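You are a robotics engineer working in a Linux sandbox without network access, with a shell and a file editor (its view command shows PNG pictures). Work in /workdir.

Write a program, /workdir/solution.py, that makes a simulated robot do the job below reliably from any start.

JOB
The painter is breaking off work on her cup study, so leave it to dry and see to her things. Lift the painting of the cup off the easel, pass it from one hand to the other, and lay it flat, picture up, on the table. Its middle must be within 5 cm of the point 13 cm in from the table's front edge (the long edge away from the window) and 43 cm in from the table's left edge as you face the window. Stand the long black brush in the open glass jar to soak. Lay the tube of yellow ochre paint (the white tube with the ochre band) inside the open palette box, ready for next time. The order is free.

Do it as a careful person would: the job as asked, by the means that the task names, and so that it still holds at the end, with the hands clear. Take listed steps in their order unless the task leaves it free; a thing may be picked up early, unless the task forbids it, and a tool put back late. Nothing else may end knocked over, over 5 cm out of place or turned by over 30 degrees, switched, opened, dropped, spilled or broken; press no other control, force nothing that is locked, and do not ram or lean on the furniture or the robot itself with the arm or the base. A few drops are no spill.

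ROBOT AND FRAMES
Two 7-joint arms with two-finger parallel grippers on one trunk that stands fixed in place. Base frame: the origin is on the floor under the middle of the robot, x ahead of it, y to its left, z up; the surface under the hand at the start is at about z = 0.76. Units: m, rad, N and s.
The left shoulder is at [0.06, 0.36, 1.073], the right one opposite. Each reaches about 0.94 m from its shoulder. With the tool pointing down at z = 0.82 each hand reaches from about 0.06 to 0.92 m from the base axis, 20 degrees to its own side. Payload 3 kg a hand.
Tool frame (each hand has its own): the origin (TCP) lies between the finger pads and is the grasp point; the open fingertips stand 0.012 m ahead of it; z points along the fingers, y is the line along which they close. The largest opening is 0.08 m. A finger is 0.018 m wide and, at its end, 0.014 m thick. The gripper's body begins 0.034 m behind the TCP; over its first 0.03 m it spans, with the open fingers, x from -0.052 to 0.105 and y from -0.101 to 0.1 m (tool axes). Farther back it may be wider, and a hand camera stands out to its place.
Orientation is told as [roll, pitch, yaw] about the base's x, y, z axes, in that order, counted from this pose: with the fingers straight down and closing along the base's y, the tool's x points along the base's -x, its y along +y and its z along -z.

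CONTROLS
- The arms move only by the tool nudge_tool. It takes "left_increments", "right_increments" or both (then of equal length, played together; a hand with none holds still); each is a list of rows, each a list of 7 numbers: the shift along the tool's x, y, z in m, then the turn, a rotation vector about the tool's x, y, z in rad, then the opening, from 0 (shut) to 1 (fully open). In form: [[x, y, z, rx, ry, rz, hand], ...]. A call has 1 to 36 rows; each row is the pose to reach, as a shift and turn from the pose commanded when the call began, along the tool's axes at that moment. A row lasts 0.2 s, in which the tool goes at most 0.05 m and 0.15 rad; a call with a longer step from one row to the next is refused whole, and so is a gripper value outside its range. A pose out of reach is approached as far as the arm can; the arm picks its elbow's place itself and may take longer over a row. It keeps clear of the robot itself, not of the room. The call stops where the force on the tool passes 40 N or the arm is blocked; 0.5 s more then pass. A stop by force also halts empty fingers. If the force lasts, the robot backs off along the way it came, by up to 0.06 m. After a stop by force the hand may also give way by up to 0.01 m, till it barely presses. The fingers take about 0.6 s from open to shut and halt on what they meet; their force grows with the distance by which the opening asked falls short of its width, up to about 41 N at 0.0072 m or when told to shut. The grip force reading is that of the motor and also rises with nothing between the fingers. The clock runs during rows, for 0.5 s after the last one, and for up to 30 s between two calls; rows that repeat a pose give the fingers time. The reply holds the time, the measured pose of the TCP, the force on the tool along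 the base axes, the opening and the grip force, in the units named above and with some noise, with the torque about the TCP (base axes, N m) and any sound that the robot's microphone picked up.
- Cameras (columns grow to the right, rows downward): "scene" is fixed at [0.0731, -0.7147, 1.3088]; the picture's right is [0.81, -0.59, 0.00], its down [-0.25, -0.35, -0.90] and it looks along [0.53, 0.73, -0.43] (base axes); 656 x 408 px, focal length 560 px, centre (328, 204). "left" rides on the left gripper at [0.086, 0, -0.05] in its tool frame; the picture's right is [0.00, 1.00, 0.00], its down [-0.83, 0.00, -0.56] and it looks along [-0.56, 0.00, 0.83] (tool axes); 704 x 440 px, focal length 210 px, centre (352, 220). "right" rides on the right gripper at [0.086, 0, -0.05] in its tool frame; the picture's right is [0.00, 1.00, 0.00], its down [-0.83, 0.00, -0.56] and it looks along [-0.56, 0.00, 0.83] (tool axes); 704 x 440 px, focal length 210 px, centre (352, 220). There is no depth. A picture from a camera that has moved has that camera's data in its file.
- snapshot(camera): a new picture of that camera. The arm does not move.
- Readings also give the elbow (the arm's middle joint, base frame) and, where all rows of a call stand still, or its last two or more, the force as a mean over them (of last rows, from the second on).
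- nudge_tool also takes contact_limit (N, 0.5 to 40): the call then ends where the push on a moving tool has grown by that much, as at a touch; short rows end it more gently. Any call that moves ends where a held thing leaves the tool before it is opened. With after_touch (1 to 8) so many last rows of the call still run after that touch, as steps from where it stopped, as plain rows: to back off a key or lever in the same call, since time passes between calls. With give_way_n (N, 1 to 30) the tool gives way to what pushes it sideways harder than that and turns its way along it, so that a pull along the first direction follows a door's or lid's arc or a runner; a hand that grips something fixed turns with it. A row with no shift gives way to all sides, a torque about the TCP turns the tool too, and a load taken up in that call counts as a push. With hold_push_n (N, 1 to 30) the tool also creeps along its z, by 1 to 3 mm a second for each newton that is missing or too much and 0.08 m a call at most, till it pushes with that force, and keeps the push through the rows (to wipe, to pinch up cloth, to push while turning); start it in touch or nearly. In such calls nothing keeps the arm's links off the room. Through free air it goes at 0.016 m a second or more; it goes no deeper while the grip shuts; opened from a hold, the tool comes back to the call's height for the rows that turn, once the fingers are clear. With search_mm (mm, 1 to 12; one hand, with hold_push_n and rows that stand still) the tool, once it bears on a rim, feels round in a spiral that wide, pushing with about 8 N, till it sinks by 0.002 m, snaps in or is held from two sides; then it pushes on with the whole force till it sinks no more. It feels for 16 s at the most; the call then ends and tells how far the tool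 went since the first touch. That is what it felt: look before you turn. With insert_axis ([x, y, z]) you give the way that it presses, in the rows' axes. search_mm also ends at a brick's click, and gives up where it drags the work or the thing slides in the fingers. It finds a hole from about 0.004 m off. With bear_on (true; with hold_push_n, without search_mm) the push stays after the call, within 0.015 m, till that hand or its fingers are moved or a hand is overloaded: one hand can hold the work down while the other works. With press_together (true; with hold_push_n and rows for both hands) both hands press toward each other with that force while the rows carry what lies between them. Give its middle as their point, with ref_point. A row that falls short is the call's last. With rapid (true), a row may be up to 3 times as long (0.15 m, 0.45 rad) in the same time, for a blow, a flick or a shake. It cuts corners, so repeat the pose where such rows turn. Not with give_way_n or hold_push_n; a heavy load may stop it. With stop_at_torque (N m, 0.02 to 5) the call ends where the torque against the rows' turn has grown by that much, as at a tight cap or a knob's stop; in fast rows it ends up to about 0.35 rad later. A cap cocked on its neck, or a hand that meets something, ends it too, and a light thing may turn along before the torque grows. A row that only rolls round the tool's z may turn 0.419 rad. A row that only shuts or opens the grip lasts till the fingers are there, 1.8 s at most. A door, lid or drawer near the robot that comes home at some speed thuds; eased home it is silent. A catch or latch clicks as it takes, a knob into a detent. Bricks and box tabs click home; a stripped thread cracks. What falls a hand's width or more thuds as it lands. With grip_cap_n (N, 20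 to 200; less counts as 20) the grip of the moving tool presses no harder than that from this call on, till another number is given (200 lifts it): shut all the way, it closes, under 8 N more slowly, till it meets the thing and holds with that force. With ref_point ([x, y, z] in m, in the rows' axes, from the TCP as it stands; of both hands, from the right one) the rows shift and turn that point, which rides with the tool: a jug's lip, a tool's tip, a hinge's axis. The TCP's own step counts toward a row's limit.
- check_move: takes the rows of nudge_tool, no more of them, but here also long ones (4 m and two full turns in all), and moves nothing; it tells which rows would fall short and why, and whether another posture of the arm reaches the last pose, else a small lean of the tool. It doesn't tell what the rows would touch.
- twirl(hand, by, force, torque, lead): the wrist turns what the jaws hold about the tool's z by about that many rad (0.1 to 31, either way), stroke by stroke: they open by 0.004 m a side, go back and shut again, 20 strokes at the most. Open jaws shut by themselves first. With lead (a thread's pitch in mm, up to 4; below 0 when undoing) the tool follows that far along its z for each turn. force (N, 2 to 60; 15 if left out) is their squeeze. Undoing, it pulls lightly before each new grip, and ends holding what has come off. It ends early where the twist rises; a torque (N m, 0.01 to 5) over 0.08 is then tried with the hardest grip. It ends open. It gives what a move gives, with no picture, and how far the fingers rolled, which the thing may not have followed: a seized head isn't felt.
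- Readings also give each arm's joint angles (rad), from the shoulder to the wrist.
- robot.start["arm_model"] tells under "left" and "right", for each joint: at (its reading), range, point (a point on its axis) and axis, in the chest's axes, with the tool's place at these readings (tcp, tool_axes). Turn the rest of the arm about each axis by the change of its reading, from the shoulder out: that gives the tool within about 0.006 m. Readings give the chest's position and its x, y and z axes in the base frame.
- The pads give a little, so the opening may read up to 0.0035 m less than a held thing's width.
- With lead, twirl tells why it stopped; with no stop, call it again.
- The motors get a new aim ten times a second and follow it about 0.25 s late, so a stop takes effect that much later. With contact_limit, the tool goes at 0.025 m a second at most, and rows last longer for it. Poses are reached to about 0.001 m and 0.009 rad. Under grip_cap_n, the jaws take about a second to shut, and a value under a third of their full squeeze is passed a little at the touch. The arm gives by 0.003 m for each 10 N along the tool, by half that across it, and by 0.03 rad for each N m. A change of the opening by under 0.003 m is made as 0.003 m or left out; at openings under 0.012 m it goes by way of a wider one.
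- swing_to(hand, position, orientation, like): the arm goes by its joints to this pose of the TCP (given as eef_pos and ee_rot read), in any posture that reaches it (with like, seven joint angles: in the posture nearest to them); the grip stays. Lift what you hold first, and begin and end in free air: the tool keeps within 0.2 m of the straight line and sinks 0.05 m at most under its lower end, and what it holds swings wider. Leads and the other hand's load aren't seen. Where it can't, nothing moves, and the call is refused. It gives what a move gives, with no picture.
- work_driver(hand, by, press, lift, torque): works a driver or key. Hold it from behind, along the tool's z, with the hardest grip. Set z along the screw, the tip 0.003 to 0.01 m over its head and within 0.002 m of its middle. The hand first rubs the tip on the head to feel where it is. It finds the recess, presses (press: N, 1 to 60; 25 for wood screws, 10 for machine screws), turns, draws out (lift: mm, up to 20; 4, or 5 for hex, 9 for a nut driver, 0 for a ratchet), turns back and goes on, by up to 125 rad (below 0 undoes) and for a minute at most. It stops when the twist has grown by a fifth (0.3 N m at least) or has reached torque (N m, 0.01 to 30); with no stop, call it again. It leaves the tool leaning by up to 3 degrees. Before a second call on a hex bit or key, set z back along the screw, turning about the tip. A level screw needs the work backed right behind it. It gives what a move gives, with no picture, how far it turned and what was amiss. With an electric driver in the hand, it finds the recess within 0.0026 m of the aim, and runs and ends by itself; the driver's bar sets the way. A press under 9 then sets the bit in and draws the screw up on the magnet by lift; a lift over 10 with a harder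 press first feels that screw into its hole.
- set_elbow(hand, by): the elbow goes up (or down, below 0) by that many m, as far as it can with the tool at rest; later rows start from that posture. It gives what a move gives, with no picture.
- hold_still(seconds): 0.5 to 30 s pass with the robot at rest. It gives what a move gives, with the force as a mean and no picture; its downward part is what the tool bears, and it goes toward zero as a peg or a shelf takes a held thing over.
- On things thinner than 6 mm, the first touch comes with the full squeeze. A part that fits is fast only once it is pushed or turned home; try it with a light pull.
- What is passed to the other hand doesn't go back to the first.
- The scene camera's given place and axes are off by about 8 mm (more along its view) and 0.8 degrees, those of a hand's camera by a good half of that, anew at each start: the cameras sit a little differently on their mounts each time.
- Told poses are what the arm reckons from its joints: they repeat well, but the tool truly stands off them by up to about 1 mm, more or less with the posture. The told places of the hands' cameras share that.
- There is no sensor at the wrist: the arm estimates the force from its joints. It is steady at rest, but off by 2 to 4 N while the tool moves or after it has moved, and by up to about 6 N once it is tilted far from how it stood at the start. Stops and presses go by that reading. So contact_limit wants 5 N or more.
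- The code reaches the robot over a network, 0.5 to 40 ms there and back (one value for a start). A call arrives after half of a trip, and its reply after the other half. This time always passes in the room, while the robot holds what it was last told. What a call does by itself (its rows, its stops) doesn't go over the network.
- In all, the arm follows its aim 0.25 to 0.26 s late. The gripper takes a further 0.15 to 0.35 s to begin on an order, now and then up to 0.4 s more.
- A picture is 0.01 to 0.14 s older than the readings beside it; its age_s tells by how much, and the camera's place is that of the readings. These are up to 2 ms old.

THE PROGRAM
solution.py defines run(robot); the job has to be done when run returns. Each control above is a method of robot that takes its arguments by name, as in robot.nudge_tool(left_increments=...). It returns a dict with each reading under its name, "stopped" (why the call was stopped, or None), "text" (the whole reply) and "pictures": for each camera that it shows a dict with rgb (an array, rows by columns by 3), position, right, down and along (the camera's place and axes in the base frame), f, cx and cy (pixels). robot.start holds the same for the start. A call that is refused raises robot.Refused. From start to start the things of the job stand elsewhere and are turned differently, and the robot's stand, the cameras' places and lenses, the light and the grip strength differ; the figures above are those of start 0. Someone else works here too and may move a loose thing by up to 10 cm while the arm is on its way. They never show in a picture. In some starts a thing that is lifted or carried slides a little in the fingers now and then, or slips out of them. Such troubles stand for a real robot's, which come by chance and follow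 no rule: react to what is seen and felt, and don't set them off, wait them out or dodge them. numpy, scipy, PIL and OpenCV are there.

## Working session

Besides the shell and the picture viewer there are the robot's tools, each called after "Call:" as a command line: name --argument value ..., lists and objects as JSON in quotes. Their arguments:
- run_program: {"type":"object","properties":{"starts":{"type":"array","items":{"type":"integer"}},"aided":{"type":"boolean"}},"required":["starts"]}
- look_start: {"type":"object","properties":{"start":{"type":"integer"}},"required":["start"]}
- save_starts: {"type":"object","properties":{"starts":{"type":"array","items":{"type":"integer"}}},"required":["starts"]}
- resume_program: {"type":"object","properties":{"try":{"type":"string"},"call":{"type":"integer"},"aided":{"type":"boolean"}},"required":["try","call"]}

Start 0 reads:
time_s: 0.0
left_eef_pos: [0.4746, 0.271, 1.0828]
left_ee_rot: [0.002, 0.0, -0.002]
left_contact_force: [0.0, 0.0, 0.0]
left_wrist_torque: [0.0, 0.0, 0.0]
left_opening: 0.08
left_finger_force: 0.1
left_joint angles: [0.082, -0.386, 0.12, 2.442, 0.049, 1.084, 0.168]
left_elbow: [0.016, 0.354, 1.3969]
right_eef_pos: [0.5692, -0.1424, 1.0038]
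right_ee_rot: [0.0, 0.0, 0.0]
right_contact_force: [0.0, 0.0, 0.0]
right_wrist_torque: [0.0, 0.0, 0.0]
right_opening: 0.08
right_finger_force: 0.2
right_joint angles: [0.311, 0.094, 0.096, 2.135, -0.01, 0.913, 0.412]
right_elbow: [0.1634, -0.3189, 1.38]
chest position: [-0.0, -0.0001, 1.0731]
chest axes: [[1.0, -0.0002, 0.0], [0.0002, 1.0, 0.0], [0.0, 0.0, 1.0]]
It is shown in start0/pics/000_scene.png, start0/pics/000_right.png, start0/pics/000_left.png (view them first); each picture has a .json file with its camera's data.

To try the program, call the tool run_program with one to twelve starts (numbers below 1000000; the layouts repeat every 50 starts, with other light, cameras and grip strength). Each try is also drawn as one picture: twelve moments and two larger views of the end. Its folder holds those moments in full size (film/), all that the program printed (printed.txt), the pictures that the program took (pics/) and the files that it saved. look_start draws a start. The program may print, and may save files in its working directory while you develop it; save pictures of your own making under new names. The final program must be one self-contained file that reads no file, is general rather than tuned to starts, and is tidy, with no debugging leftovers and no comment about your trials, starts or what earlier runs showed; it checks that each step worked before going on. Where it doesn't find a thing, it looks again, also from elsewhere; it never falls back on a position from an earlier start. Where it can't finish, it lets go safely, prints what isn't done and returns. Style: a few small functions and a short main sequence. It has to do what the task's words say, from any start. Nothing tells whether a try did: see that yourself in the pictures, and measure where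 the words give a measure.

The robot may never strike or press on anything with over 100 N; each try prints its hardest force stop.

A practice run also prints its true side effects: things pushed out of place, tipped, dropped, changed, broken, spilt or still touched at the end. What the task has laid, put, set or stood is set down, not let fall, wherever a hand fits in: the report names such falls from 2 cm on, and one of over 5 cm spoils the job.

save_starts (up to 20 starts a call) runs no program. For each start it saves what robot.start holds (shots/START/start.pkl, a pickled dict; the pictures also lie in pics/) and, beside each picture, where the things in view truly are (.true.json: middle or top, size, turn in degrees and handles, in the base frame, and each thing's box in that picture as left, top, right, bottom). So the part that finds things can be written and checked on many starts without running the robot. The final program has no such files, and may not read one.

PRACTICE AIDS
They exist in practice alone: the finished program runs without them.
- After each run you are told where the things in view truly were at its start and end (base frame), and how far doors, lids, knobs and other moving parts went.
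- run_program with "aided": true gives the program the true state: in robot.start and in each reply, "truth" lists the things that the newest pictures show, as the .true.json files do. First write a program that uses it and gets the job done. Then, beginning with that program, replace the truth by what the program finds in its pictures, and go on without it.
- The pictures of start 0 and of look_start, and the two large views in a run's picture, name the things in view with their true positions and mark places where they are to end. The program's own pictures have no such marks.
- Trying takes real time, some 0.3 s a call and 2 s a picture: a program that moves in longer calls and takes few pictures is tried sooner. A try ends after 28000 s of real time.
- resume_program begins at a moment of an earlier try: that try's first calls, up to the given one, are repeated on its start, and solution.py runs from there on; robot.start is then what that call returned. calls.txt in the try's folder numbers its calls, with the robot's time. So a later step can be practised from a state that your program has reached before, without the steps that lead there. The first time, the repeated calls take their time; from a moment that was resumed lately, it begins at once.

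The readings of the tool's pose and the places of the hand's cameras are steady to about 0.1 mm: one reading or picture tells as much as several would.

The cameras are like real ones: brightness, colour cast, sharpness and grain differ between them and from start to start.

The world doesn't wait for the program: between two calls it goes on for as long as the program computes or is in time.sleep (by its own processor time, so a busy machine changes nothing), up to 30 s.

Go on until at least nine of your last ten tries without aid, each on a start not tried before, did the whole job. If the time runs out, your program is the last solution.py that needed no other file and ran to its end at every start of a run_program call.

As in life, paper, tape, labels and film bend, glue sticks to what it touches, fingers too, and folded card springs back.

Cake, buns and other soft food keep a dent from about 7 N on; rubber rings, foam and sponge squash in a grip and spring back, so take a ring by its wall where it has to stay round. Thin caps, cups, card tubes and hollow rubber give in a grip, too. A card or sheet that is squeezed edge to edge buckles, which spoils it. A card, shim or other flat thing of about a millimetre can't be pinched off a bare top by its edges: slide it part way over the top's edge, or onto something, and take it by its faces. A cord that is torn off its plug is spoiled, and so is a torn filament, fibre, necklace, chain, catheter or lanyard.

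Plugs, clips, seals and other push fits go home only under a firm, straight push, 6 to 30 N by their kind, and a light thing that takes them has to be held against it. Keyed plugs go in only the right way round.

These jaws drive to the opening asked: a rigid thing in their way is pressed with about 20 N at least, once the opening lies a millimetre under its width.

```bash
cd /workdir; ls -laR . | head -50; cat start0/pics/*.json; nproc; python3 -c "import cv2, scipy, numpy; print(cv2.__version__, scipy.__version__, numpy.__version__)"
```

```text
.:
total 16
drwxr-xr-x  4 agent agent 4096 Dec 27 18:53 .
drwxr-xr-x 22 root  root  4096 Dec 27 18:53 ..
drwxr-xr-x  2 agent agent 4096 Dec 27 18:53 pics
drwxr-xr-x  3 agent agent 4096 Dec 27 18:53 start0

./pics:
total 8
drwxr-xr-x 2 agent agent 4096 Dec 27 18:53 .
drwxr-xr-x 4 agent agent 4096 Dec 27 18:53 ..

./start0:
total 12
drwxr-xr-x 3 agent agent 4096 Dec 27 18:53 .
drwxr-xr-x 4 agent agent 4096 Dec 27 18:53 ..
drwxr-xr-x 2 agent agent 4096 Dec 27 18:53 pics

./start0/pics:
total 1368
drwxr-xr-x 2 agent agent   4096 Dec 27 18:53 .
drwxr-xr-x 3 agent agent   4096 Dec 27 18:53 ..
-rw-r--r-- 1 agent agent    195 Jan  1  1970 000_left.json
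-rw-r--r-- 1 agent agent 456608 Jan  1  1970 000_left.png
-rw-r--r-- 1 agent agent    194 Jan  1  1970 000_right.json
-rw-r--r-- 1 agent agent 496509 Jan  1  1970 000_right.png
-rw-r--r-- 1 agent agent    198 Jan  1  1970 000_scene.json
-rw-r--r-- 1 agent agent 418759 Jan  1  1970 000_scene.png
{"position": [0.3887, 0.2713, 1.1341], "right": [0.0014, 1.0, 0.0025], "down": [0.8275, -0.0026, 0.5614], "along": [0.5614, 0.0013, -0.8275], "f": 210.1, "cx": 352.0, "cy": 220.0, "age_s": 0.109}{"position": [0.4833, -0.1422, 1.0547], "right": [-0.001, 1.0, 0.0005], "down": [0.8282, 0.0005, 0.5604], "along": [0.5604, 0.001, -0.8282], "f": 210.1, "cx": 352.0, "cy": 220.0, "age_s": 0.116}{"position": [0.0731, -0.7147, 1.3088], "right": [0.8096, -0.587, 0.0], "down": [-0.2535, -0.3496, -0.9019], "along": [0.5294, 0.7302, -0.4319], "f": 560.5, "cx": 328.0, "cy": 204.0, "age_s": 0.107}2
4.12.0 1.16.1 2.3.5
```

View /workdir/start0/pics/000_scene.png

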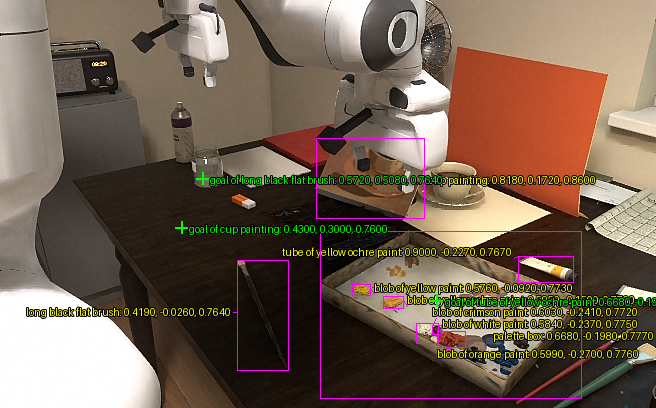

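View /workdir/start0/pics/000_right.png

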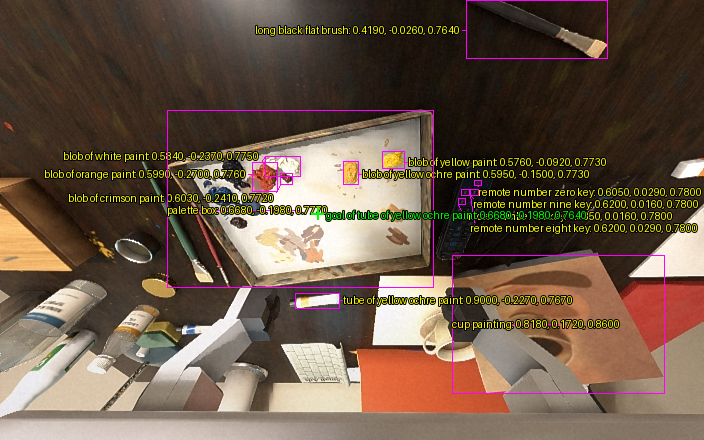

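View /workdir/start0/pics/000_left.png

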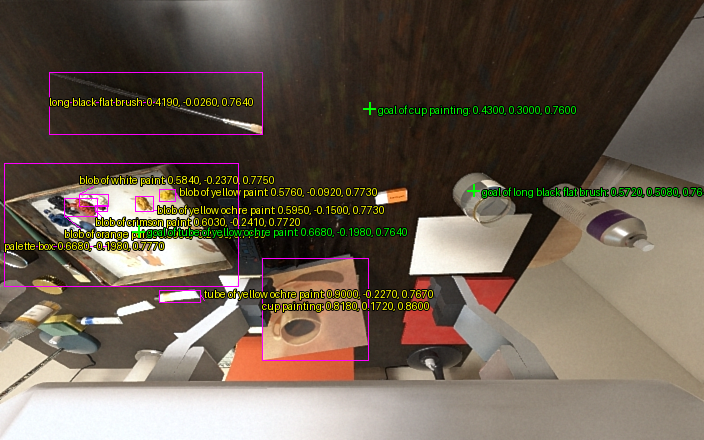

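Call:
save_starts --starts '[0,1,2,3,4,5,6,7,8,9,10,11,12,13,14,15,16,17,18,19]'

```text
shots/0: start.pkl, pics/000_scene.true.json, pics/000_right.true.json, pics/000_left.true.json
shots/1: start.pkl, pics/000_scene.true.json, pics/000_right.true.json, pics/000_left.true.json
shots/2: start.pkl, pics/000_scene.true.json, pics/000_right.true.json, pics/000_left.true.json
shots/3: start.pkl, pics/000_scene.true.json, pics/000_right.true.json, pics/000_left.true.json
shots/4: start.pkl, pics/000_scene.true.json, pics/000_right.true.json, pics/000_left.true.json
shots/5: start.pkl, pics/000_scene.true.json, pics/000_right.true.json, pics/000_left.true.json
shots/6: start.pkl, pics/000_scene.true.json, pics/000_right.true.json, pics/000_left.true.json
shots/7: start.pkl, pics/000_scene.true.json, pics/000_right.true.json, pics/000_left.true.json
shots/8: start.pkl, pics/000_scene.true.json, pics/000_right.true.json, pics/000_left.true.json
shots/9: start.pkl, pics/000_scene.true.json, pics/000_right.true.json, pics/000_left.true.json
shots/10: start.pkl, pics/000_scene.true.json, pics/000_right.true.json, pics/000_left.true.json
shots/11: start.pkl, pics/000_scene.true.json, pics/000_right.true.json, pics/000_left.true.json
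shots/12: start.pkl, pics/000_scene.true.json, pics/000_right.true.json, pics/000_left.true.json
shots/13: start.pkl, pics/000_scene.true.json, pics/000_right.true.json, pics/000_left.true.json
shots/14: start.pkl, pics/000_scene.true.json, pics/000_right.true.json, pics/000_left.true.json
shots/15: start.pkl, pics/000_scene.true.json, pics/000_right.true.json, pics/000_left.true.json
shots/16: start.pkl, pics/000_scene.true.json, pics/000_right.true.json, pics/000_left.true.json
shots/17: start.pkl, pics/000_scene.true.json, pics/000_right.true.json, pics/000_left.true.json
shots/18: start.pkl, pics/000_scene.true.json, pics/000_right.true.json, pics/000_left.true.json
shots/19: start.pkl, pics/000_scene.true.json, pics/000_right.true.json, pics/000_left.true.json
```

```bash
cd /workdir; ls -R shots/0; cat shots/0/pics/*.true.json; python3 -c "
import pickle
s=pickle.load(open('shots/0/start.pkl','rb'))
for k,v in s.items():
    if k=='pictures':
        for c,p in v.items(): print(c,{a:(b if a!='rgb' else b.shape) for a,b in p.items()})
    else: print(k,repr(v))
"
```

```text
shots/0:
pics
start.pkl

shots/0/pics:
000_left.json
000_left.png
000_left.true.json
000_right.json
000_right.png
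000_right.true.json
000_scene.json
000_scene.png
000_scene.true.json
{"time_s": 0.0, "things": [{"name": "cup painting", "centre": [0.818, 0.172, 0.86], "size": [0.24, 0.18, 0.004], "yaw": -74.0, "tilt": 52, "foot_top_z": [0.787, 0.932], "box": [262, 258, 368, 360]}, {"name": "table front edge", "top": [0.43, -0.1, 0.76], "size": [1.44, 0.22], "yaw": -90.0}, {"name": "long black flat brush", "centre": [0.419, -0.026, 0.764], "size": [0.305, 0.011, 0.009], "yaw": 75.0, "tilt": 1, "foot_top_z": [0.757, 0.77], "box": [49, 72, 262, 134]}, {"name": "wash jar", "top": [0.572, 0.508, 0.764], "size": [0.049, 0.049], "yaw": -127.0}, {"name": "tube of yellow ochre paint", "centre": [0.9, -0.227, 0.767], "size": [0.024, 0.035, 0.104], "yaw": -90.0, "tilt": 83, "foot_top_z": [0.749, 0.785], "box": [159, 290, 200, 302]}, {"name": "palette", "top": [0.668, -0.198, 0.764], "size": [0.325, 0.24], "yaw": 101.0}, {"name": "blob of yellow ochre paint", "centre": [0.595, -0.15, 0.773], "moves": "slides", "axis": [0.0, 0.0, -1.0], "now": -0.0, "shut_open": [0.0, 0.002], "box": [135, 196, 153, 211]}, {"name": "blob of yellow paint", "centre": [0.576, -0.092, 0.773], "moves": "slides", "axis": [0.0, 0.0, -1.0], "now": -0.0, "shut_open": [0.0, 0.002], "box": [159, 189, 175, 201]}, {"name": "blob of white paint", "centre": [0.584, -0.237, 0.775], "moves": "slides", "axis": [0.0, 0.0, -1.0], "now": -0.0, "shut_open": [0.0, 0.002], "box": [79, 194, 108, 206]}, {"name": "blob of crimson paint", "centre": [0.603, -0.241, 0.772], "moves": "slides", "axis": [0.0, 0.0, -1.0], "now": -0.0, "shut_open": [0.0, 0.002], "box": [95, 205, 107, 211]}, {"name": "blob of orange paint", "centre": [0.599, -0.27, 0.776], "moves": "slides", "axis": [0.0, 0.0, -1.0], "now": -0.0, "shut_open": [0.0, 0.002], "box": [64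, 198, 97, 216]}, {"name": "palette box", "centre": [0.668, -0.198, 0.777], "size": [0.335, 0.25, 0.035], "yaw": 101.0, "tilt": 0, "foot_top_z": [0.76, 0.795], "box": [4, 163, 238, 286]}, {"name": "remote number nine key", "centre": [0.62, 0.016, 0.78], "handles": [[0.62, 0.016, 0.782]], "moves": "slides", "axis": [0.0, 0.0, -1.0], "now": -0.0, "shut_open": [0.0, 0.001]}, {"name": "remote number six key", "centre": [0.635, 0.016, 0.78], "handles": [[0.635, 0.016, 0.782]], "moves": "slides", "axis": [0.0, 0.0, -1.0], "now": -0.0, "shut_open": [0.0, 0.001]}, {"name": "remote number zero key", "centre": [0.605, 0.029, 0.78], "handles": [[0.605, 0.029, 0.782]], "moves": "slides", "axis": [0.0, 0.0, -1.0], "now": -0.0, "shut_open": [0.0, 0.001]}, {"name": "remote number eight key", "centre": [0.62, 0.029, 0.78], "handles": [[0.62, 0.029, 0.782]], "moves": "slides", "axis": [0.0, 0.0, -1.0], "now": -0.0, "shut_open": [0.0, 0.001]}]}{"time_s": 0.0, "things": [{"name": "cup painting", "centre": [0.818, 0.172, 0.86], "size": [0.24, 0.18, 0.004], "yaw": -74.0, "tilt": 52, "foot_top_z": [0.787, 0.932], "box": [452, 255, 664, 393]}, {"name": "table front edge", "top": [0.43, -0.1, 0.76], "size": [1.44, 0.22], "yaw": -90.0}, {"name": "long black flat brush", "centre": [0.419, -0.026, 0.764], "size": [0.305, 0.011, 0.009], "yaw": 75.0, "tilt": 1, "foot_top_z": [0.757, 0.77], "box": [466, 0, 607, 58]}, {"name": "wash jar", "top": [0.572, 0.508, 0.764], "size": [0.049, 0.049], "yaw": -127.0}, {"name": "tube of yellow ochre paint", "centre": [0.9, -0.227, 0.767], "size": [0.024, 0.035, 0.104], "yaw": -90.0, "tilt": 83, "foot_top_z": [0.749, 0.785], "box": [295, 293, 339, 308]}, {"name": "palette", "top": [0.668, -0.198, 0.764], "size": [0.325, 0.24], "yaw": 101.0}, {"name": "blob of yellow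 ochre paint", "centre": [0.595, -0.15, 0.773], "moves": "slides", "axis": [0.0, 0.0, -1.0], "now": -0.0, "shut_open": [0.0, 0.002], "box": [343, 161, 358, 184]}, {"name": "blob of yellow paint", "centre": [0.576, -0.092, 0.773], "moves": "slides", "axis": [0.0, 0.0, -1.0], "now": -0.0, "shut_open": [0.0, 0.002], "box": [382, 151, 404, 168]}, {"name": "blob of white paint", "centre": [0.584, -0.237, 0.775], "moves": "slides", "axis": [0.0, 0.0, -1.0], "now": -0.0, "shut_open": [0.0, 0.002], "box": [265, 156, 300, 176]}, {"name": "blob of crimson paint", "centre": [0.603, -0.241, 0.772], "moves": "slides", "axis": [0.0, 0.0, -1.0], "now": -0.0, "shut_open": [0.0, 0.002], "box": [280, 173, 292, 184]}, {"name": "blob of orange paint", "centre": [0.599, -0.27, 0.776], "moves": "slides", "axis": [0.0, 0.0, -1.0], "now": -0.0, "shut_open": [0.0, 0.002], "box": [252, 162, 277, 191]}, {"name": "palette box", "centre": [0.668, -0.198, 0.777], "size": [0.335, 0.25, 0.035], "yaw": 101.0, "tilt": 0, "foot_top_z": [0.76, 0.795], "box": [167, 110, 433, 287]}, {"name": "remote number nine key", "centre": [0.62, 0.016, 0.78], "handles": [[0.62, 0.016, 0.782]], "moves": "slides", "axis": [0.0, 0.0, -1.0], "now": -0.0, "shut_open": [0.0, 0.001], "box": [461, 189, 469, 195]}, {"name": "remote number six key", "centre": [0.635, 0.016, 0.78], "handles": [[0.635, 0.016, 0.782]], "moves": "slides", "axis": [0.0, 0.0, -1.0], "now": -0.0, "shut_open": [0.0, 0.001], "box": [458, 198, 465, 204]}, {"name": "remote number zero key", "centre": [0.605, 0.029, 0.78], "handles": [[0.605, 0.029, 0.782]], "moves": "slides", "axis": [0.0, 0.0, -1.0], "now": -0.0, "shut_open": [0.0, 0.001], "box": [474, 180, 481, 185]}, {"name": "remote number eight key", "centre": [0.62, 0.029, 0.78], "handles": [[0.62, 0.029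, 0.782]], "moves": "slides", "axis": [0.0, 0.0, -1.0], "now": -0.0, "shut_open": [0.0, 0.001], "box": [470, 189, 478, 195]}]}{"time_s": 0.0, "things": [{"name": "cup painting", "centre": [0.818, 0.172, 0.86], "size": [0.24, 0.18, 0.004], "yaw": -74.0, "tilt": 52, "foot_top_z": [0.787, 0.932], "box": [316, 138, 424, 218]}, {"name": "table front edge", "top": [0.43, -0.1, 0.76], "size": [1.44, 0.22], "yaw": -90.0}, {"name": "long black flat brush", "centre": [0.419, -0.026, 0.764], "size": [0.305, 0.011, 0.009], "yaw": 75.0, "tilt": 1, "foot_top_z": [0.757, 0.77], "box": [237, 260, 288, 370]}, {"name": "wash jar", "top": [0.572, 0.508, 0.764], "size": [0.049, 0.049], "yaw": -127.0}, {"name": "tube of yellow ochre paint", "centre": [0.9, -0.227, 0.767], "size": [0.024, 0.035, 0.104], "yaw": -90.0, "tilt": 83, "foot_top_z": [0.749, 0.785], "box": [518, 256, 573, 282]}, {"name": "palette", "top": [0.668, -0.198, 0.764], "size": [0.325, 0.24], "yaw": 101.0}, {"name": "blob of yellow ochre paint", "centre": [0.595, -0.15, 0.773], "moves": "slides", "axis": [0.0, 0.0, -1.0], "now": -0.0, "shut_open": [0.0, 0.002], "box": [383, 296, 403, 308]}, {"name": "blob of yellow paint", "centre": [0.576, -0.092, 0.773], "moves": "slides", "axis": [0.0, 0.0, -1.0], "now": -0.0, "shut_open": [0.0, 0.002], "box": [352, 284, 370, 295]}, {"name": "blob of white paint", "centre": [0.584, -0.237, 0.775], "moves": "slides", "axis": [0.0, 0.0, -1.0], "now": -0.0, "shut_open": [0.0, 0.002], "box": [416, 323, 438, 343]}, {"name": "blob of crimson paint", "centre": [0.603, -0.241, 0.772], "moves": "slides", "axis": [0.0, 0.0, -1.0], "now": -0.0, "shut_open": [0.0, 0.002], "box": [432, 325, 441, 334]}, {"name": "blob of orange paint", "centre": [0.599, -0.27, 0.776], "moves": "slides", "axis": [0.0, 0.0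, -1.0], "now": -0.0, "shut_open": [0.0, 0.002], "box": [437, 331, 465, 347]}, {"name": "palette box", "centre": [0.668, -0.198, 0.777], "size": [0.335, 0.25, 0.035], "yaw": 101.0, "tilt": 0, "foot_top_z": [0.76, 0.795], "box": [320, 231, 581, 398]}, {"name": "remote number nine key", "centre": [0.62, 0.016, 0.78], "handles": [[0.62, 0.016, 0.782]], "moves": "slides", "axis": [0.0, 0.0, -1.0], "now": -0.0, "shut_open": [0.0, 0.001]}, {"name": "remote number six key", "centre": [0.635, 0.016, 0.78], "handles": [[0.635, 0.016, 0.782]], "moves": "slides", "axis": [0.0, 0.0, -1.0], "now": -0.0, "shut_open": [0.0, 0.001]}, {"name": "remote number zero key", "centre": [0.605, 0.029, 0.78], "handles": [[0.605, 0.029, 0.782]], "moves": "slides", "axis": [0.0, 0.0, -1.0], "now": -0.0, "shut_open": [0.0, 0.001]}, {"name": "remote number eight key", "centre": [0.62, 0.029, 0.78], "handles": [[0.62, 0.029, 0.782]], "moves": "slides", "axis": [0.0, 0.0, -1.0], "now": -0.0, "shut_open": [0.0, 0.001]}]}stopped None
text 'time_s: 0.0\nleft_eef_pos: [0.4746, 0.271, 1.0828]\nleft_ee_rot: [0.002, 0.0, -0.002]\nleft_contact_force: [0.0, 0.0, 0.0]\nleft_wrist_torque: [0.0, 0.0, 0.0]\nleft_opening: 0.08\nleft_finger_force: 0.1\nleft_joint angles: [0.082, -0.386, 0.12, 2.442, 0.049, 1.084, 0.168]\nleft_elbow: [0.016, 0.354, 1.3969]\nright_eef_pos: [0.5692, -0.1424, 1.0038]\nright_ee_rot: [0.0, 0.0, 0.0]\nright_contact_force: [0.0, 0.0, 0.0]\nright_wrist_torque: [0.0, 0.0, 0.0]\nright_opening: 0.08\nright_finger_force: 0.2\nright_joint angles: [0.311, 0.094, 0.096, 2.135, -0.01, 0.913, 0.412]\nright_elbow: [0.1634, -0.3189, 1.38]\nchest position: [-0.0, -0.0001, 1.0731]\nchest axes: [[1.0, -0.0002, 0.0], [0.0002, 1.0, 0.0], [0.0, 0.0, 1.0]]'
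time_s 0.0
left_eef_pos [0.4746, 0.271, 1.0828]
left_ee_rot [0.002, 0.0, -0.002]
left_contact_force [0.0, 0.0, 0.0]
left_wrist_torque [0.0, 0.0, 0.0]
left_opening 0.08
left_finger_force 0.1
left_joint angles [0.082, -0.386, 0.12, 2.442, 0.049, 1.084, 0.168]
left_elbow [0.016, 0.354, 1.3969]
right_eef_pos [0.5692, -0.1424, 1.0038]
right_ee_rot [0.0, 0.0, 0.0]
right_contact_force [0.0, 0.0, 0.0]
right_wrist_torque [0.0, 0.0, 0.0]
right_opening 0.08
right_finger_force 0.2
right_joint angles [0.311, 0.094, 0.096, 2.135, -0.01, 0.913, 0.412]
right_elbow [0.1634, -0.3189, 1.38]
chest position [-0.0, -0.0001, 1.0731]
chest axes [[1.0, -0.0002, 0.0], [0.0002, 1.0, 0.0], [0.0, 0.0, 1.0]]
scene {'position': array([ 0.0731, -0.7147,  1.3088]), 'right': array([ 0.8096, -0.587 ,  0.    ]), 'down': array([-0.2535, -0.3496, -0.9019]), 'along': array([ 0.5294,  0.7302, -0.4319]), 'f': 560.5, 'cx': 328.0, 'cy': 204.0, 'age_s': 0.107, 'rgb': (408, 656, 3)}
right {'position': array([ 0.4833, -0.1422,  1.0547]), 'right': array([-1.e-03,  1.e+00,  5.e-04]), 'down': array([8.282e-01, 5.000e-04, 5.604e-01]), 'along': array([ 0.5604,  0.001 , -0.8282]), 'f': 210.1, 'cx': 352.0, 'cy': 220.0, 'age_s': 0.116, 'rgb': (440, 704, 3)}
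left {'position': array([0.3887, 0.2713, 1.1341]), 'right': array([0.0014, 1.    , 0.0025]), 'down': array([ 0.8275, -0.0026,  0.5614]), 'along': array([ 0.5614,  0.0013, -0.8275]), 'f': 210.1, 'cx': 352.0, 'cy': 220.0, 'age_s': 0.109, 'rgb': (440, 704, 3)}
arm_model {'left': {'at': [0.08151, -0.38642, 0.12095, 2.44224, 0.04887, 1.08333, 0.16842], 'range': [[-2.86234, 2.86234], [-1.72788, 1.72788], [-2.86234, 2.86234], [0.10472, 3.03687], [-2.86234, 2.86234], [-0.57596, 3.12414], [-3.64774, 2.07694]], 'point': [[0.06, 0.36, 0.0], [0.06, 0.36, 0.0], [-0.0587, 0.3697, 0.2927], [0.0161, 0.3536, 0.3236], [0.3879, 0.2857, 0.2167], [0.3879, 0.2857, 0.2167], [0.4747, 0.271, 0.1097]], 'axis': [[0.0, 0.0, -1.0], [0.0814, 0.9967, 0.0], [0.3757, -0.0307, -0.9262], [0.1922, 0.9803, 0.0455], [-0.8711, 0.1491, 0.4679], [0.1699, 0.9855, 0.0024], [-0.0009, -0.0022, 1.0]], 'slides': [False, False, False, False, False, False, False], 'tcp': [0.4748, 0.2712, 0.0097], 'tool_axes': [[-1.0, 0.0024, -0.0009], [0.0024, 1.0, 0.0022], [0.0009, 0.0022, -1.0]]}, 'right': {'at': [0.31015, 0.09338, 0.09547, 2.13471, -0.01082, 0.91368, 0.4119], 'range': [[-2.86234, 2.86234], [-1.72788, 1.72788], [-2.86234, 2.86234], [0.10472, 3.03687], [-2.86234, 2.86234], [-0.57596, 3.12414], [-3.64774, 2.07694]], 'point': [[0.06, -0.36, 0.0], [0.06, -0.36, 0.0], [0.0881, -0.351, 0.3146], [0.1635, -0.3186, 0.307], [0.4887, -0.1774, 0.1378], [0.4887, -0.1774, 0.1378], [0.5693, -0.1422, 0.0308]], 'axis': [[0.0, 0.0, 1.0], [-0.3053, 0.9523, 0.0], [0.0888, 0.0285, 0.9956], [-0.3942, 0.919, 0.0089], [0.7256, 0.3172, -0.6107], [-0.4003, 0.9164, 0.0003], [0.0, 0.0003, -1.0]], 'slides': [False, False, False, False, False, False, False], 'tcp': [0.5693, -0.1421, -0.0692], 'tool_axes': [[-1.0, 0.0, 0.0], [0.0, 1.0, 0.0003], [0.0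, 0.0003, -1.0]]}}
```

```bash
cd /workdir; mkdir -p dev view; cat > dev/summ.py <<'E'
import json,pickle,glob,sys,numpy as np
def truth(i):
    T={}
    for c in ['scene','left','right']:
        for t in json.load(open(f'shots/{i}/pics/000_{c}.true.json'))['things']:
            T.setdefault(t['name'],t)
    return T
if __name__=='__main__':
  ids=sorted(int(p.split('/')[1]) for p in glob.glob('shots/*'))
  for n in ['cup painting','table front edge','long black flat brush','wash jar','tube of yellow ochre paint','palette box']:
    print(n)
    for i in ids:
        t=truth(i).get(n)
        print('  ',i,{k:v for k,v in t.items() if k not in('name','box')} if t else None)
  for i in ids:
    s=pickle.load(open(f'shots/{i}/start.pkl','rb'))
    print(i,s['left_eef_pos'],s['right_eef_pos'],s['left_ee_rot'],s['pictures']['scene']['position'],s['pictures']['scene']['along'],s['pictures']['scene']['f'],s['pictures']['left']['f'], s['chest position'])
  print(set(n for i in ids for n in truth(i)))
E
python3 dev/summ.py
```

```text
cup painting
   0 {'centre': [0.818, 0.172, 0.86], 'size': [0.24, 0.18, 0.004], 'yaw': -74.0, 'tilt': 52, 'foot_top_z': [0.787, 0.932]}
   1 {'centre': [0.818, 0.072, 0.86], 'size': [0.24, 0.18, 0.004], 'yaw': -74.0, 'tilt': 52, 'foot_top_z': [0.787, 0.932]}
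   2 {'centre': [0.718, 0.073, 0.86], 'size': [0.24, 0.18, 0.004], 'yaw': -74.0, 'tilt': 52, 'foot_top_z': [0.787, 0.932]}
   3 {'centre': [0.768, 0.172, 0.86], 'size': [0.24, 0.18, 0.004], 'yaw': -74.0, 'tilt': 52, 'foot_top_z': [0.787, 0.932]}
   4 {'centre': [0.718, 0.172, 0.86], 'size': [0.24, 0.18, 0.004], 'yaw': -74.0, 'tilt': 52, 'foot_top_z': [0.787, 0.932]}
   5 {'centre': [0.768, 0.072, 0.86], 'size': [0.24, 0.18, 0.004], 'yaw': -74.0, 'tilt': 52, 'foot_top_z': [0.787, 0.932]}
   6 {'centre': [0.768, 0.072, 0.86], 'size': [0.24, 0.18, 0.004], 'yaw': -74.0, 'tilt': 52, 'foot_top_z': [0.787, 0.932]}
   7 {'centre': [0.768, 0.122, 0.86], 'size': [0.24, 0.18, 0.004], 'yaw': -74.0, 'tilt': 52, 'foot_top_z': [0.787, 0.932]}
   8 {'centre': [0.818, 0.072, 0.86], 'size': [0.24, 0.18, 0.004], 'yaw': -74.0, 'tilt': 52, 'foot_top_z': [0.787, 0.932]}
   9 {'centre': [0.768, 0.122, 0.86], 'size': [0.24, 0.18, 0.004], 'yaw': -74.0, 'tilt': 52, 'foot_top_z': [0.787, 0.932]}
   10 {'centre': [0.818, 0.122, 0.86], 'size': [0.24, 0.18, 0.004], 'yaw': -74.0, 'tilt': 52, 'foot_top_z': [0.787, 0.932]}
   11 {'centre': [0.818, 0.072, 0.86], 'size': [0.24, 0.18, 0.004], 'yaw': -74.0, 'tilt': 52, 'foot_top_z': [0.787, 0.932]}
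   12 {'centre': [0.768, 0.123, 0.86], 'size': [0.24, 0.18, 0.004], 'yaw': -74.0, 'tilt': 52, 'foot_top_z': [0.787, 0.932]}
   13 {'centre': [0.768, 0.122, 0.86], 'size': [0.24, 0.18, 0.004], 'yaw': -74.0, 'tilt': 52, 'foot_top_z': [0.787, 0.932]}
   14 {'centre': [0.768, 0.122, 0.86], 'size': [0.24, 0.18, 0.004], 'yaw': -74.0, 'tilt': 52, 'foot_top_z': [0.787, 0.932]}
   15 {'centre': [0.768, 0.073, 0.86], 'size': [0.24, 0.18, 0.004], 'yaw': -74.0, 'tilt': 52, 'foot_top_z': [0.787, 0.932]}
   16 {'centre': [0.818, 0.122, 0.86], 'size': [0.24, 0.18, 0.004], 'yaw': -74.0, 'tilt': 52, 'foot_top_z': [0.787, 0.932]}
   17 {'centre': [0.818, 0.172, 0.86], 'size': [0.24, 0.18, 0.004], 'yaw': -74.0, 'tilt': 52, 'foot_top_z': [0.787, 0.932]}
   18 {'centre': [0.818, 0.073, 0.86], 'size': [0.24, 0.18, 0.004], 'yaw': -74.0, 'tilt': 52, 'foot_top_z': [0.787, 0.932]}
   19 {'centre': [0.868, 0.122, 0.86], 'size': [0.24, 0.18, 0.004], 'yaw': -74.0, 'tilt': 52, 'foot_top_z': [0.787, 0.932]}
table front edge
   0 {'top': [0.43, -0.1, 0.76], 'size': [1.44, 0.22], 'yaw': -90.0}
   1 {'top': [0.43, -0.2, 0.76], 'size': [1.44, 0.22], 'yaw': -90.0}
   2 {'top': [0.33, -0.2, 0.76], 'size': [1.44, 0.22], 'yaw': -90.0}
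   3 {'top': [0.38, -0.1, 0.76], 'size': [1.44, 0.22], 'yaw': -90.0}
   4 {'top': [0.33, -0.1, 0.76], 'size': [1.44, 0.22], 'yaw': -90.0}
   5 {'top': [0.38, -0.2, 0.76], 'size': [1.44, 0.22], 'yaw': -90.0}
   6 {'top': [0.38, -0.2, 0.76], 'size': [1.44, 0.22], 'yaw': -90.0}
   7 {'top': [0.38, -0.15, 0.76], 'size': [1.44, 0.22], 'yaw': -90.0}
   8 {'top': [0.43, -0.2, 0.76], 'size': [1.44, 0.22], 'yaw': -90.0}
   9 {'top': [0.38, -0.15, 0.76], 'size': [1.44, 0.22], 'yaw': -90.0}
   10 {'top': [0.43, -0.15, 0.76], 'size': [1.44, 0.22], 'yaw': -90.0}
   11 {'top': [0.43, -0.2, 0.76], 'size': [1.44, 0.22], 'yaw': -90.0}
   12 {'top': [0.38, -0.15, 0.76], 'size': [1.44, 0.22], 'yaw': -90.0}
   13 {'top': [0.38, -0.15, 0.76], 'size': [1.44, 0.22], 'yaw': -90.0}
   14 {'top': [0.38, -0.15, 0.76], 'size': [1.44, 0.22], 'yaw': -90.0}
   15 {'top': [0.38, -0.2, 0.76], 'size': [1.44, 0.22], 'yaw': -90.0}
   16 {'top': [0.43, -0.15, 0.76], 'size': [1.44, 0.22], 'yaw': -90.0}
   17 {'top': [0.43, -0.1, 0.76], 'size': [1.44, 0.22], 'yaw': -90.0}
   18 {'top': [0.43, -0.2, 0.76], 'size': [1.44, 0.22], 'yaw': -90.0}
   19 {'top': [0.48, -0.15, 0.76], 'size': [1.44, 0.22], 'yaw': -90.0}
long black flat brush
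   0 {'centre': [0.419, -0.026, 0.764], 'size': [0.305, 0.011, 0.009], 'yaw': 75.0, 'tilt': 1, 'foot_top_z': [0.757, 0.77]}
   1 {'centre': [0.429, -0.355, 0.764], 'size': [0.305, 0.011, 0.009], 'yaw': -127.0, 'tilt': 1, 'foot_top_z': [0.757, 0.77]}
   2 {'centre': [0.249, -0.349, 0.764], 'size': [0.305, 0.011, 0.009], 'yaw': 109.0, 'tilt': 1, 'foot_top_z': [0.757, 0.77]}
   3 {'centre': [0.366, -0.022, 0.764], 'size': [0.305, 0.011, 0.009], 'yaw': -69.0, 'tilt': 1, 'foot_top_z': [0.757, 0.77]}
   4 {'centre': [0.319, -0.06, 0.764], 'size': [0.305, 0.011, 0.009], 'yaw': -42.0, 'tilt': 1, 'foot_top_z': [0.757, 0.77]}
   5 {'centre': [0.313, -0.348, 0.764], 'size': [0.305, 0.011, 0.009], 'yaw': -121.0, 'tilt': 1, 'foot_top_z': [0.757, 0.77]}
   6 {'centre': [0.345, -0.366, 0.764], 'size': [0.305, 0.011, 0.009], 'yaw': 118.0, 'tilt': 1, 'foot_top_z': [0.757, 0.77]}
   7 {'centre': [0.378, -0.163, 0.764], 'size': [0.305, 0.011, 0.009], 'yaw': -59.0, 'tilt': 1, 'foot_top_z': [0.757, 0.77]}
   8 {'centre': [0.374, -0.373, 0.764], 'size': [0.305, 0.011, 0.009], 'yaw': -126.0, 'tilt': 1, 'foot_top_z': [0.757, 0.77]}
   9 {'centre': [0.325, -0.093, 0.764], 'size': [0.305, 0.011, 0.009], 'yaw': -86.0, 'tilt': 1, 'foot_top_z': [0.757, 0.77]}
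   10 {'centre': [0.415, -0.281, 0.764], 'size': [0.305, 0.011, 0.009], 'yaw': 41.0, 'tilt': 1, 'foot_top_z': [0.757, 0.77]}
   11 {'centre': [0.413, -0.267, 0.764], 'size': [0.305, 0.011, 0.009], 'yaw': 99.0, 'tilt': 1, 'foot_top_z': [0.757, 0.77]}
   12 {'centre': [0.368, -0.157, 0.764], 'size': [0.305, 0.011, 0.009], 'yaw': -140.0, 'tilt': 1, 'foot_top_z': [0.757, 0.77]}
   13 {'centre': [0.348, -0.383, 0.764], 'size': [0.305, 0.011, 0.009], 'yaw': 123.0, 'tilt': 1, 'foot_top_z': [0.757, 0.77]}
   14 {'centre': [0.389, -0.115, 0.764], 'size': [0.305, 0.011, 0.009], 'yaw': 72.0, 'tilt': 1, 'foot_top_z': [0.757, 0.77]}
   15 {'centre': [0.316, -0.159, 0.764], 'size': [0.305, 0.011, 0.009], 'yaw': -85.0, 'tilt': 1, 'foot_top_z': [0.757, 0.77]}
   16 {'centre': [0.446, -0.234, 0.764], 'size': [0.305, 0.011, 0.009], 'yaw': -106.0, 'tilt': 1, 'foot_top_z': [0.757, 0.77]}
   17 {'centre': [0.359, -0.06, 0.764], 'size': [0.305, 0.011, 0.009], 'yaw': 84.0, 'tilt': 1, 'foot_top_z': [0.757, 0.77]}
   18 {'centre': [0.423, -0.178, 0.764], 'size': [0.305, 0.011, 0.009], 'yaw': -58.0, 'tilt': 1, 'foot_top_z': [0.757, 0.77]}
   19 {'centre': [0.37, -0.37, 0.764], 'size': [0.305, 0.011, 0.009], 'yaw': 85.0, 'tilt': 1, 'foot_top_z': [0.757, 0.77]}
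wash jar
   0 {'top': [0.572, 0.508, 0.764], 'size': [0.049, 0.049], 'yaw': -127.0}
   1 {'top': [0.576, 0.442, 0.764], 'size': [0.049, 0.049], 'yaw': -33.0}
   2 {'top': [0.58, 0.28, 0.764], 'size': [0.049, 0.049], 'yaw': -90.0}
   3 {'top': [0.531, 0.465, 0.764], 'size': [0.049, 0.049], 'yaw': 165.0}
   4 {'top': [0.597, 0.373, 0.764], 'size': [0.049, 0.049], 'yaw': 96.0}
   5 {'top': [0.529, 0.362, 0.764], 'size': [0.049, 0.049], 'yaw': -180.0}
   6 {'top': [0.734, 0.268, 0.764], 'size': [0.049, 0.049], 'yaw': 103.0}
   7 {'top': [0.63, 0.33, 0.764], 'size': [0.049, 0.049], 'yaw': -90.0}
   8 {'top': [0.565, 0.407, 0.764], 'size': [0.049, 0.049], 'yaw': -20.0}
   9 {'top': [0.515, 0.514, 0.764], 'size': [0.049, 0.049], 'yaw': -118.0}
   10 {'top': [0.667, 0.323, 0.764], 'size': [0.049, 0.049], 'yaw': 12.0}
   11 {'top': [0.737, 0.268, 0.764], 'size': [0.049, 0.049], 'yaw': 94.0}
   12 {'top': [0.676, 0.325, 0.764], 'size': [0.049, 0.049], 'yaw': 96.0}
   13 {'top': [0.528, 0.4, 0.764], 'size': [0.049, 0.049], 'yaw': -114.0}
   14 {'top': [0.63, 0.33, 0.764], 'size': [0.049, 0.049], 'yaw': -90.0}
   15 {'top': [0.63, 0.28, 0.764], 'size': [0.049, 0.049], 'yaw': -90.0}
   16 {'top': [0.731, 0.318, 0.764], 'size': [0.049, 0.049], 'yaw': 5.0}
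   17 {'top': [0.768, 0.364, 0.764], 'size': [0.049, 0.049], 'yaw': 88.0}
   18 {'top': [0.729, 0.273, 0.764], 'size': [0.049, 0.049], 'yaw': 98.0}
   19 {'top': [0.73, 0.33, 0.764], 'size': [0.049, 0.049], 'yaw': -90.0}
tube of yellow ochre paint
   0 {'centre': [0.9, -0.227, 0.767], 'size': [0.024, 0.035, 0.104], 'yaw': -90.0, 'tilt': 83, 'foot_top_z': [0.749, 0.785]}
   1 {'centre': [0.9, -0.327, 0.767], 'size': [0.024, 0.035, 0.104], 'yaw': -90.0, 'tilt': 83, 'foot_top_z': [0.749, 0.785]}
   2 {'centre': [0.8, -0.327, 0.767], 'size': [0.024, 0.035, 0.104], 'yaw': -90.0, 'tilt': 83, 'foot_top_z': [0.749, 0.785]}
   3 {'centre': [0.85, -0.227, 0.767], 'size': [0.024, 0.035, 0.104], 'yaw': -90.0, 'tilt': 83, 'foot_top_z': [0.749, 0.785]}
   4 {'centre': [0.8, -0.227, 0.767], 'size': [0.024, 0.035, 0.104], 'yaw': -90.0, 'tilt': 83, 'foot_top_z': [0.749, 0.785]}
   5 {'centre': [0.85, -0.327, 0.767], 'size': [0.024, 0.035, 0.104], 'yaw': -90.0, 'tilt': 83, 'foot_top_z': [0.749, 0.785]}
   6 {'centre': [0.85, -0.327, 0.767], 'size': [0.024, 0.035, 0.104], 'yaw': -90.0, 'tilt': 83, 'foot_top_z': [0.749, 0.785]}
   7 {'centre': [0.85, -0.277, 0.767], 'size': [0.024, 0.035, 0.104], 'yaw': -90.0, 'tilt': 83, 'foot_top_z': [0.749, 0.785]}
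   8 {'centre': [0.9, -0.327, 0.767], 'size': [0.024, 0.035, 0.104], 'yaw': -90.0, 'tilt': 83, 'foot_top_z': [0.749, 0.785]}
   9 {'centre': [0.85, -0.277, 0.767], 'size': [0.024, 0.035, 0.104], 'yaw': -90.0, 'tilt': 83, 'foot_top_z': [0.749, 0.785]}
   10 {'centre': [0.9, -0.277, 0.767], 'size': [0.024, 0.035, 0.104], 'yaw': -90.0, 'tilt': 83, 'foot_top_z': [0.749, 0.785]}
   11 {'centre': [0.9, -0.327, 0.767], 'size': [0.024, 0.035, 0.104], 'yaw': -90.0, 'tilt': 83, 'foot_top_z': [0.749, 0.785]}
   12 {'centre': [0.85, -0.277, 0.767], 'size': [0.024, 0.035, 0.104], 'yaw': -90.0, 'tilt': 83, 'foot_top_z': [0.749, 0.785]}
   13 {'centre': [0.85, -0.277, 0.767], 'size': [0.024, 0.035, 0.104], 'yaw': -90.0, 'tilt': 83, 'foot_top_z': [0.749, 0.785]}
   14 {'centre': [0.85, -0.277, 0.767], 'size': [0.024, 0.035, 0.104], 'yaw': -90.0, 'tilt': 83, 'foot_top_z': [0.749, 0.785]}
   15 {'centre': [0.85, -0.327, 0.767], 'size': [0.024, 0.035, 0.104], 'yaw': -90.0, 'tilt': 83, 'foot_top_z': [0.749, 0.785]}
   16 {'centre': [0.9, -0.277, 0.767], 'size': [0.024, 0.035, 0.104], 'yaw': -90.0, 'tilt': 83, 'foot_top_z': [0.749, 0.785]}
   17 {'centre': [0.9, -0.227, 0.767], 'size': [0.024, 0.035, 0.104], 'yaw': -90.0, 'tilt': 83, 'foot_top_z': [0.749, 0.785]}
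   18 {'centre': [0.9, -0.327, 0.767], 'size': [0.024, 0.035, 0.104], 'yaw': -90.0, 'tilt': 83, 'foot_top_z': [0.749, 0.785]}
   19 {'centre': [0.95, -0.277, 0.767], 'size': [0.024, 0.035, 0.104], 'yaw': -90.0, 'tilt': 83, 'foot_top_z': [0.749, 0.785]}
palette box
   0 {'centre': [0.668, -0.198, 0.777], 'size': [0.335, 0.25, 0.035], 'yaw': 101.0, 'tilt': 0, 'foot_top_z': [0.76, 0.795]}
   1 {'centre': [0.694, -0.263, 0.777], 'size': [0.335, 0.25, 0.035], 'yaw': -91.0, 'tilt': 0, 'foot_top_z': [0.76, 0.795]}
   2 {'centre': [0.546, -0.318, 0.777], 'size': [0.335, 0.25, 0.035], 'yaw': -92.0, 'tilt': 0, 'foot_top_z': [0.76, 0.795]}
   3 {'centre': [0.636, -0.144, 0.778], 'size': [0.335, 0.25, 0.035], 'yaw': 179.0, 'tilt': 0, 'foot_top_z': [0.76, 0.795]}
   4 {'centre': [0.595, -0.163, 0.777], 'size': [0.335, 0.25, 0.035], 'yaw': -91.0, 'tilt': 0, 'foot_top_z': [0.76, 0.795]}
   5 {'centre': [0.644, -0.263, 0.777], 'size': [0.335, 0.25, 0.035], 'yaw': -91.0, 'tilt': 0, 'foot_top_z': [0.76, 0.795]}
   6 {'centre': [0.665, -0.281, 0.778], 'size': [0.335, 0.25, 0.035], 'yaw': 88.0, 'tilt': 0, 'foot_top_z': [0.76, 0.795]}
   7 {'centre': [0.674, -0.249, 0.778], 'size': [0.335, 0.25, 0.035], 'yaw': -94.0, 'tilt': 0, 'foot_top_z': [0.76, 0.795]}
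   8 {'centre': [0.672, -0.293, 0.777], 'size': [0.335, 0.25, 0.035], 'yaw': 97.0, 'tilt': 0, 'foot_top_z': [0.76, 0.795]}
   9 {'centre': [0.645, -0.213, 0.777], 'size': [0.335, 0.25, 0.035], 'yaw': -91.0, 'tilt': 0, 'foot_top_z': [0.76, 0.795]}
   10 {'centre': [0.695, -0.213, 0.777], 'size': [0.335, 0.25, 0.035], 'yaw': -91.0, 'tilt': 0, 'foot_top_z': [0.76, 0.795]}
   11 {'centre': [0.672, -0.288, 0.777], 'size': [0.335, 0.25, 0.035], 'yaw': -93.0, 'tilt': 0, 'foot_top_z': [0.76, 0.795]}
   12 {'centre': [0.645, -0.213, 0.777], 'size': [0.335, 0.25, 0.035], 'yaw': -91.0, 'tilt': 0, 'foot_top_z': [0.76, 0.795]}
   13 {'centre': [0.653, -0.238, 0.778], 'size': [0.335, 0.25, 0.035], 'yaw': -94.0, 'tilt': 0, 'foot_top_z': [0.76, 0.795]}
   14 {'centre': [0.645, -0.213, 0.777], 'size': [0.335, 0.25, 0.035], 'yaw': -91.0, 'tilt': 0, 'foot_top_z': [0.76, 0.795]}
   15 {'centre': [0.587, -0.34, 0.777], 'size': [0.335, 0.25, 0.035], 'yaw': -175.0, 'tilt': 0, 'foot_top_z': [0.76, 0.795]}
   16 {'centre': [0.659, -0.27, 0.777], 'size': [0.335, 0.25, 0.035], 'yaw': 90.0, 'tilt': 0, 'foot_top_z': [0.76, 0.795]}
   17 {'centre': [0.679, -0.22, 0.777], 'size': [0.335, 0.25, 0.035], 'yaw': 91.0, 'tilt': 0, 'foot_top_z': [0.76, 0.795]}
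   18 {'centre': [0.674, -0.304, 0.777], 'size': [0.335, 0.25, 0.035], 'yaw': -86.0, 'tilt': 0, 'foot_top_z': [0.76, 0.795]}
   19 {'centre': [0.683, -0.197, 0.777], 'size': [0.335, 0.25, 0.035], 'yaw': 180.0, 'tilt': 0, 'foot_top_z': [0.76, 0.795]}
0 [0.4746, 0.271, 1.0828] [0.5692, -0.1424, 1.0038] [0.002, 0.0, -0.002] [ 0.0731 -0.7147  1.3088] [ 0.5294  0.7302 -0.4319] 560.5 210.1 [-0.0, -0.0001, 1.0731]
1 [0.5597, 0.1648, 1.0493] [0.5577, -0.3832, 1.0467] [0.0, 0.0, 0.0] [0.5584 0.9117 1.3173] [-0.0722 -0.8534 -0.5162] 438.4 210.1 [-0.0001, -0.0001, 1.073]
2 [0.515, 0.1154, 1.04] [0.5392, -0.3028, 1.0019] [0.0, 0.001, 0.002] [0.5065 0.8485 1.1804] [-0.1438 -0.9208 -0.3626] 538.7 210.1 [0.0001, -0.0001, 1.073]
3 [0.5809, 0.3576, 1.0382] [0.5521, -0.1882, 1.0052] [0.0, 0.0, -0.002] [0.6975 1.33   1.4571] [-0.1691 -0.8807 -0.4425] 560.5 210.1 [0.0, 0.0001, 1.073]
4 [0.5234, 0.3213, 0.9891] [0.6479, -0.1812, 1.0063] [0.0, 0.002, -0.002] [0.5646 0.9483 1.1604] [-0.0866 -0.9378 -0.3362] 560.5 210.1 [-0.0001, -0.0, 1.0731]
5 [0.6368, 0.2071, 1.0593] [0.4708, -0.2978, 1.0735] [0.0, 0.0, 0.0] [0.1979 0.8707 1.2128] [ 0.2365 -0.8949 -0.3784] 535.9 210.1 [0.0001, -0.0, 1.0729]
6 [0.4098, 0.5918, 1.0005] [0.4612, -0.2916, 1.0353] [0.0, 0.0, 0.0] [0.7853 0.9653 1.3253] [-0.2936 -0.8533 -0.4309] 560.5 210.1 [0.0001, -0.0001, 1.073]
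7 [0.6346, 0.2465, 1.0801] [0.6116, -0.2524, 1.0735] [0.0, 0.0, 0.0] [1.0066 0.7043 1.2818] [-0.5185 -0.7142 -0.4702] 512.2 210.1 [0.0001, -0.0001, 1.073]
8 [0.5713, 0.1837, 1.0583] [0.5687, -0.3102, 0.996] [0.0, 0.0, 0.0] [1.1995 0.6143 1.2678] [-0.6765 -0.611  -0.411 ] 450.3 210.1 [-0.0001, -0.0, 1.073]
9 [0.5906, 0.2981, 1.043] [0.4821, -0.1768, 1.04] [0.0, 0.0, 0.0] [ 0.8569 -0.8401  1.1759] [-0.3793  0.8411 -0.3857] 477.3 210.1 [0.0001, -0.0002, 1.0729]
10 [0.6502, 0.1854, 1.0886] [0.4943, -0.2513, 1.0008] [-0.002, -0.002, 0.0] [ 0.0953 -0.7916  1.2256] [ 0.4778  0.7826 -0.399 ] 520.5 210.1 [-0.0001, -0.0001, 1.0728]
11 [0.4007, 0.6054, 1.0448] [0.5763, -0.3269, 1.0306] [-0.002, 0.0, 0.002] [0.989  0.9785 1.2342] [-0.4717 -0.8157 -0.335 ] 529.5 210.1 [-0.0001, -0.0002, 1.073]
12 [0.5156, 0.2157, 1.0666] [0.5465, -0.2125, 0.9917] [0.0, 0.0, 0.0] [0.4974 1.201  1.4236] [-0.0394 -0.9027 -0.4286] 560.5 210.1 [0.0, -0.0001, 1.0728]
13 [0.5885, 0.2081, 1.0001] [0.5525, -0.2462, 1.0538] [0.0, 0.0, 0.0] [0.3928 0.873  1.2092] [ 0.029  -0.9035 -0.4277] 461.2 210.1 [0.0002, -0.0001, 1.0731]
14 [0.54, 0.1937, 1.0498] [0.5388, -0.2186, 1.087] [0.0, 0.0, 0.0] [ 0.319  -0.9198  1.1363] [ 0.2438  0.9296 -0.2763] 540.1 210.1 [0.0, -0.0001, 1.073]
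15 [0.4035, 0.6015, 0.9808] [0.4585, -0.2546, 1.0121] [0.0, 0.0, 0.0] [0.8439 1.0172 1.2512] [-0.3506 -0.8729 -0.3394] 560.5 210.1 [-0.0, -0.0001, 1.073]
16 [0.389, 0.6207, 0.9818] [0.5666, -0.3465, 1.0223] [0.002, 0.0, -0.005] [-0.0312  0.9139  1.1969] [ 0.5711 -0.7797 -0.2567] 560.5 210.1 [-0.0, -0.0, 1.0731]
17 [0.5993, 0.2826, 1.0124] [0.5457, -0.253, 1.0379] [0.0, 0.0, 0.0] [ 1.3485 -0.2838  1.2937] [-0.7855  0.3407 -0.5166] 432.0 210.1 [-0.0002, -0.0001, 1.0728]
18 [0.511, 0.1741, 0.9819] [0.506, -0.336, 1.0573] [0.0, 0.0, 0.0] [ 0.1201 -0.8674  1.2231] [ 0.4679  0.8162 -0.3389] 529.8 210.1 [-0.0001, 0.0001, 1.073]
19 [0.5716, 0.2535, 1.059] [0.5664, -0.2637, 1.0697] [0.0, 0.0, 0.0] [ 0.1073 -0.8354  1.3133] [ 0.4519  0.7282 -0.5154] 415.3 210.1 [0.0001, -0.0001, 1.073]
{'palette box', 'blob of white paint', 'remote number two key', 'remote volume up key', 'table front edge', 'remote number three key', 'wash jar', 'remote number six key', 'remote number one key', 'black paint rag', 'palette', 'remote number nine key', 'blob of orange paint', 'blob of yellow paint', 'remote number five key', 'blob of yellow ochre paint', 'remote number seven key', 'blob of blue paint', 'cup painting', 'remote pause key', 'varnish spray button', 'remote number eight key', 'blob of crimson paint', 'long black flat brush', 'table easel', 'television remote', 'remote number four key', 'can of picture varnish', 'blob of violet paint', 'blank canvas panel', 'brush wash jar', 'remote volume down key', 'tube of yellow ochre paint', 'eraser', 'blob of brown paint', 'red round brush', 'remote number zero key'}
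```

```bash
cd /workdir; cat > dev/mont.py <<'E'
import sys,pickle,numpy as np,cv2
cam=sys.argv[1]; ids=[int(a) for a in sys.argv[3:]]
ims=[]
for i in ids:
    im=pickle.load(open(f'shots/{i}/start.pkl','rb'))['pictures'][cam]['rgb'][:,:,::-1].copy()
    cv2.putText(im,str(i),(5,25),0,0.9,(0,255,0),2); ims.append(im)
while len(ims)%2: ims.append(ims[0]*0)
cv2.imwrite(sys.argv[2],np.vstack([np.hstack(ims[k:k+2]) for k in range(0,len(ims),2)]))
E
python3 dev/mont.py scene view/s0.png 0 1 2 3 4 5; python3 dev/mont.py left view/l0.png 0 1 2 3 4 5; python3 dev/mont.py right view/r0.png 0 1 2 3 4 5
```

```text
(no output)
```

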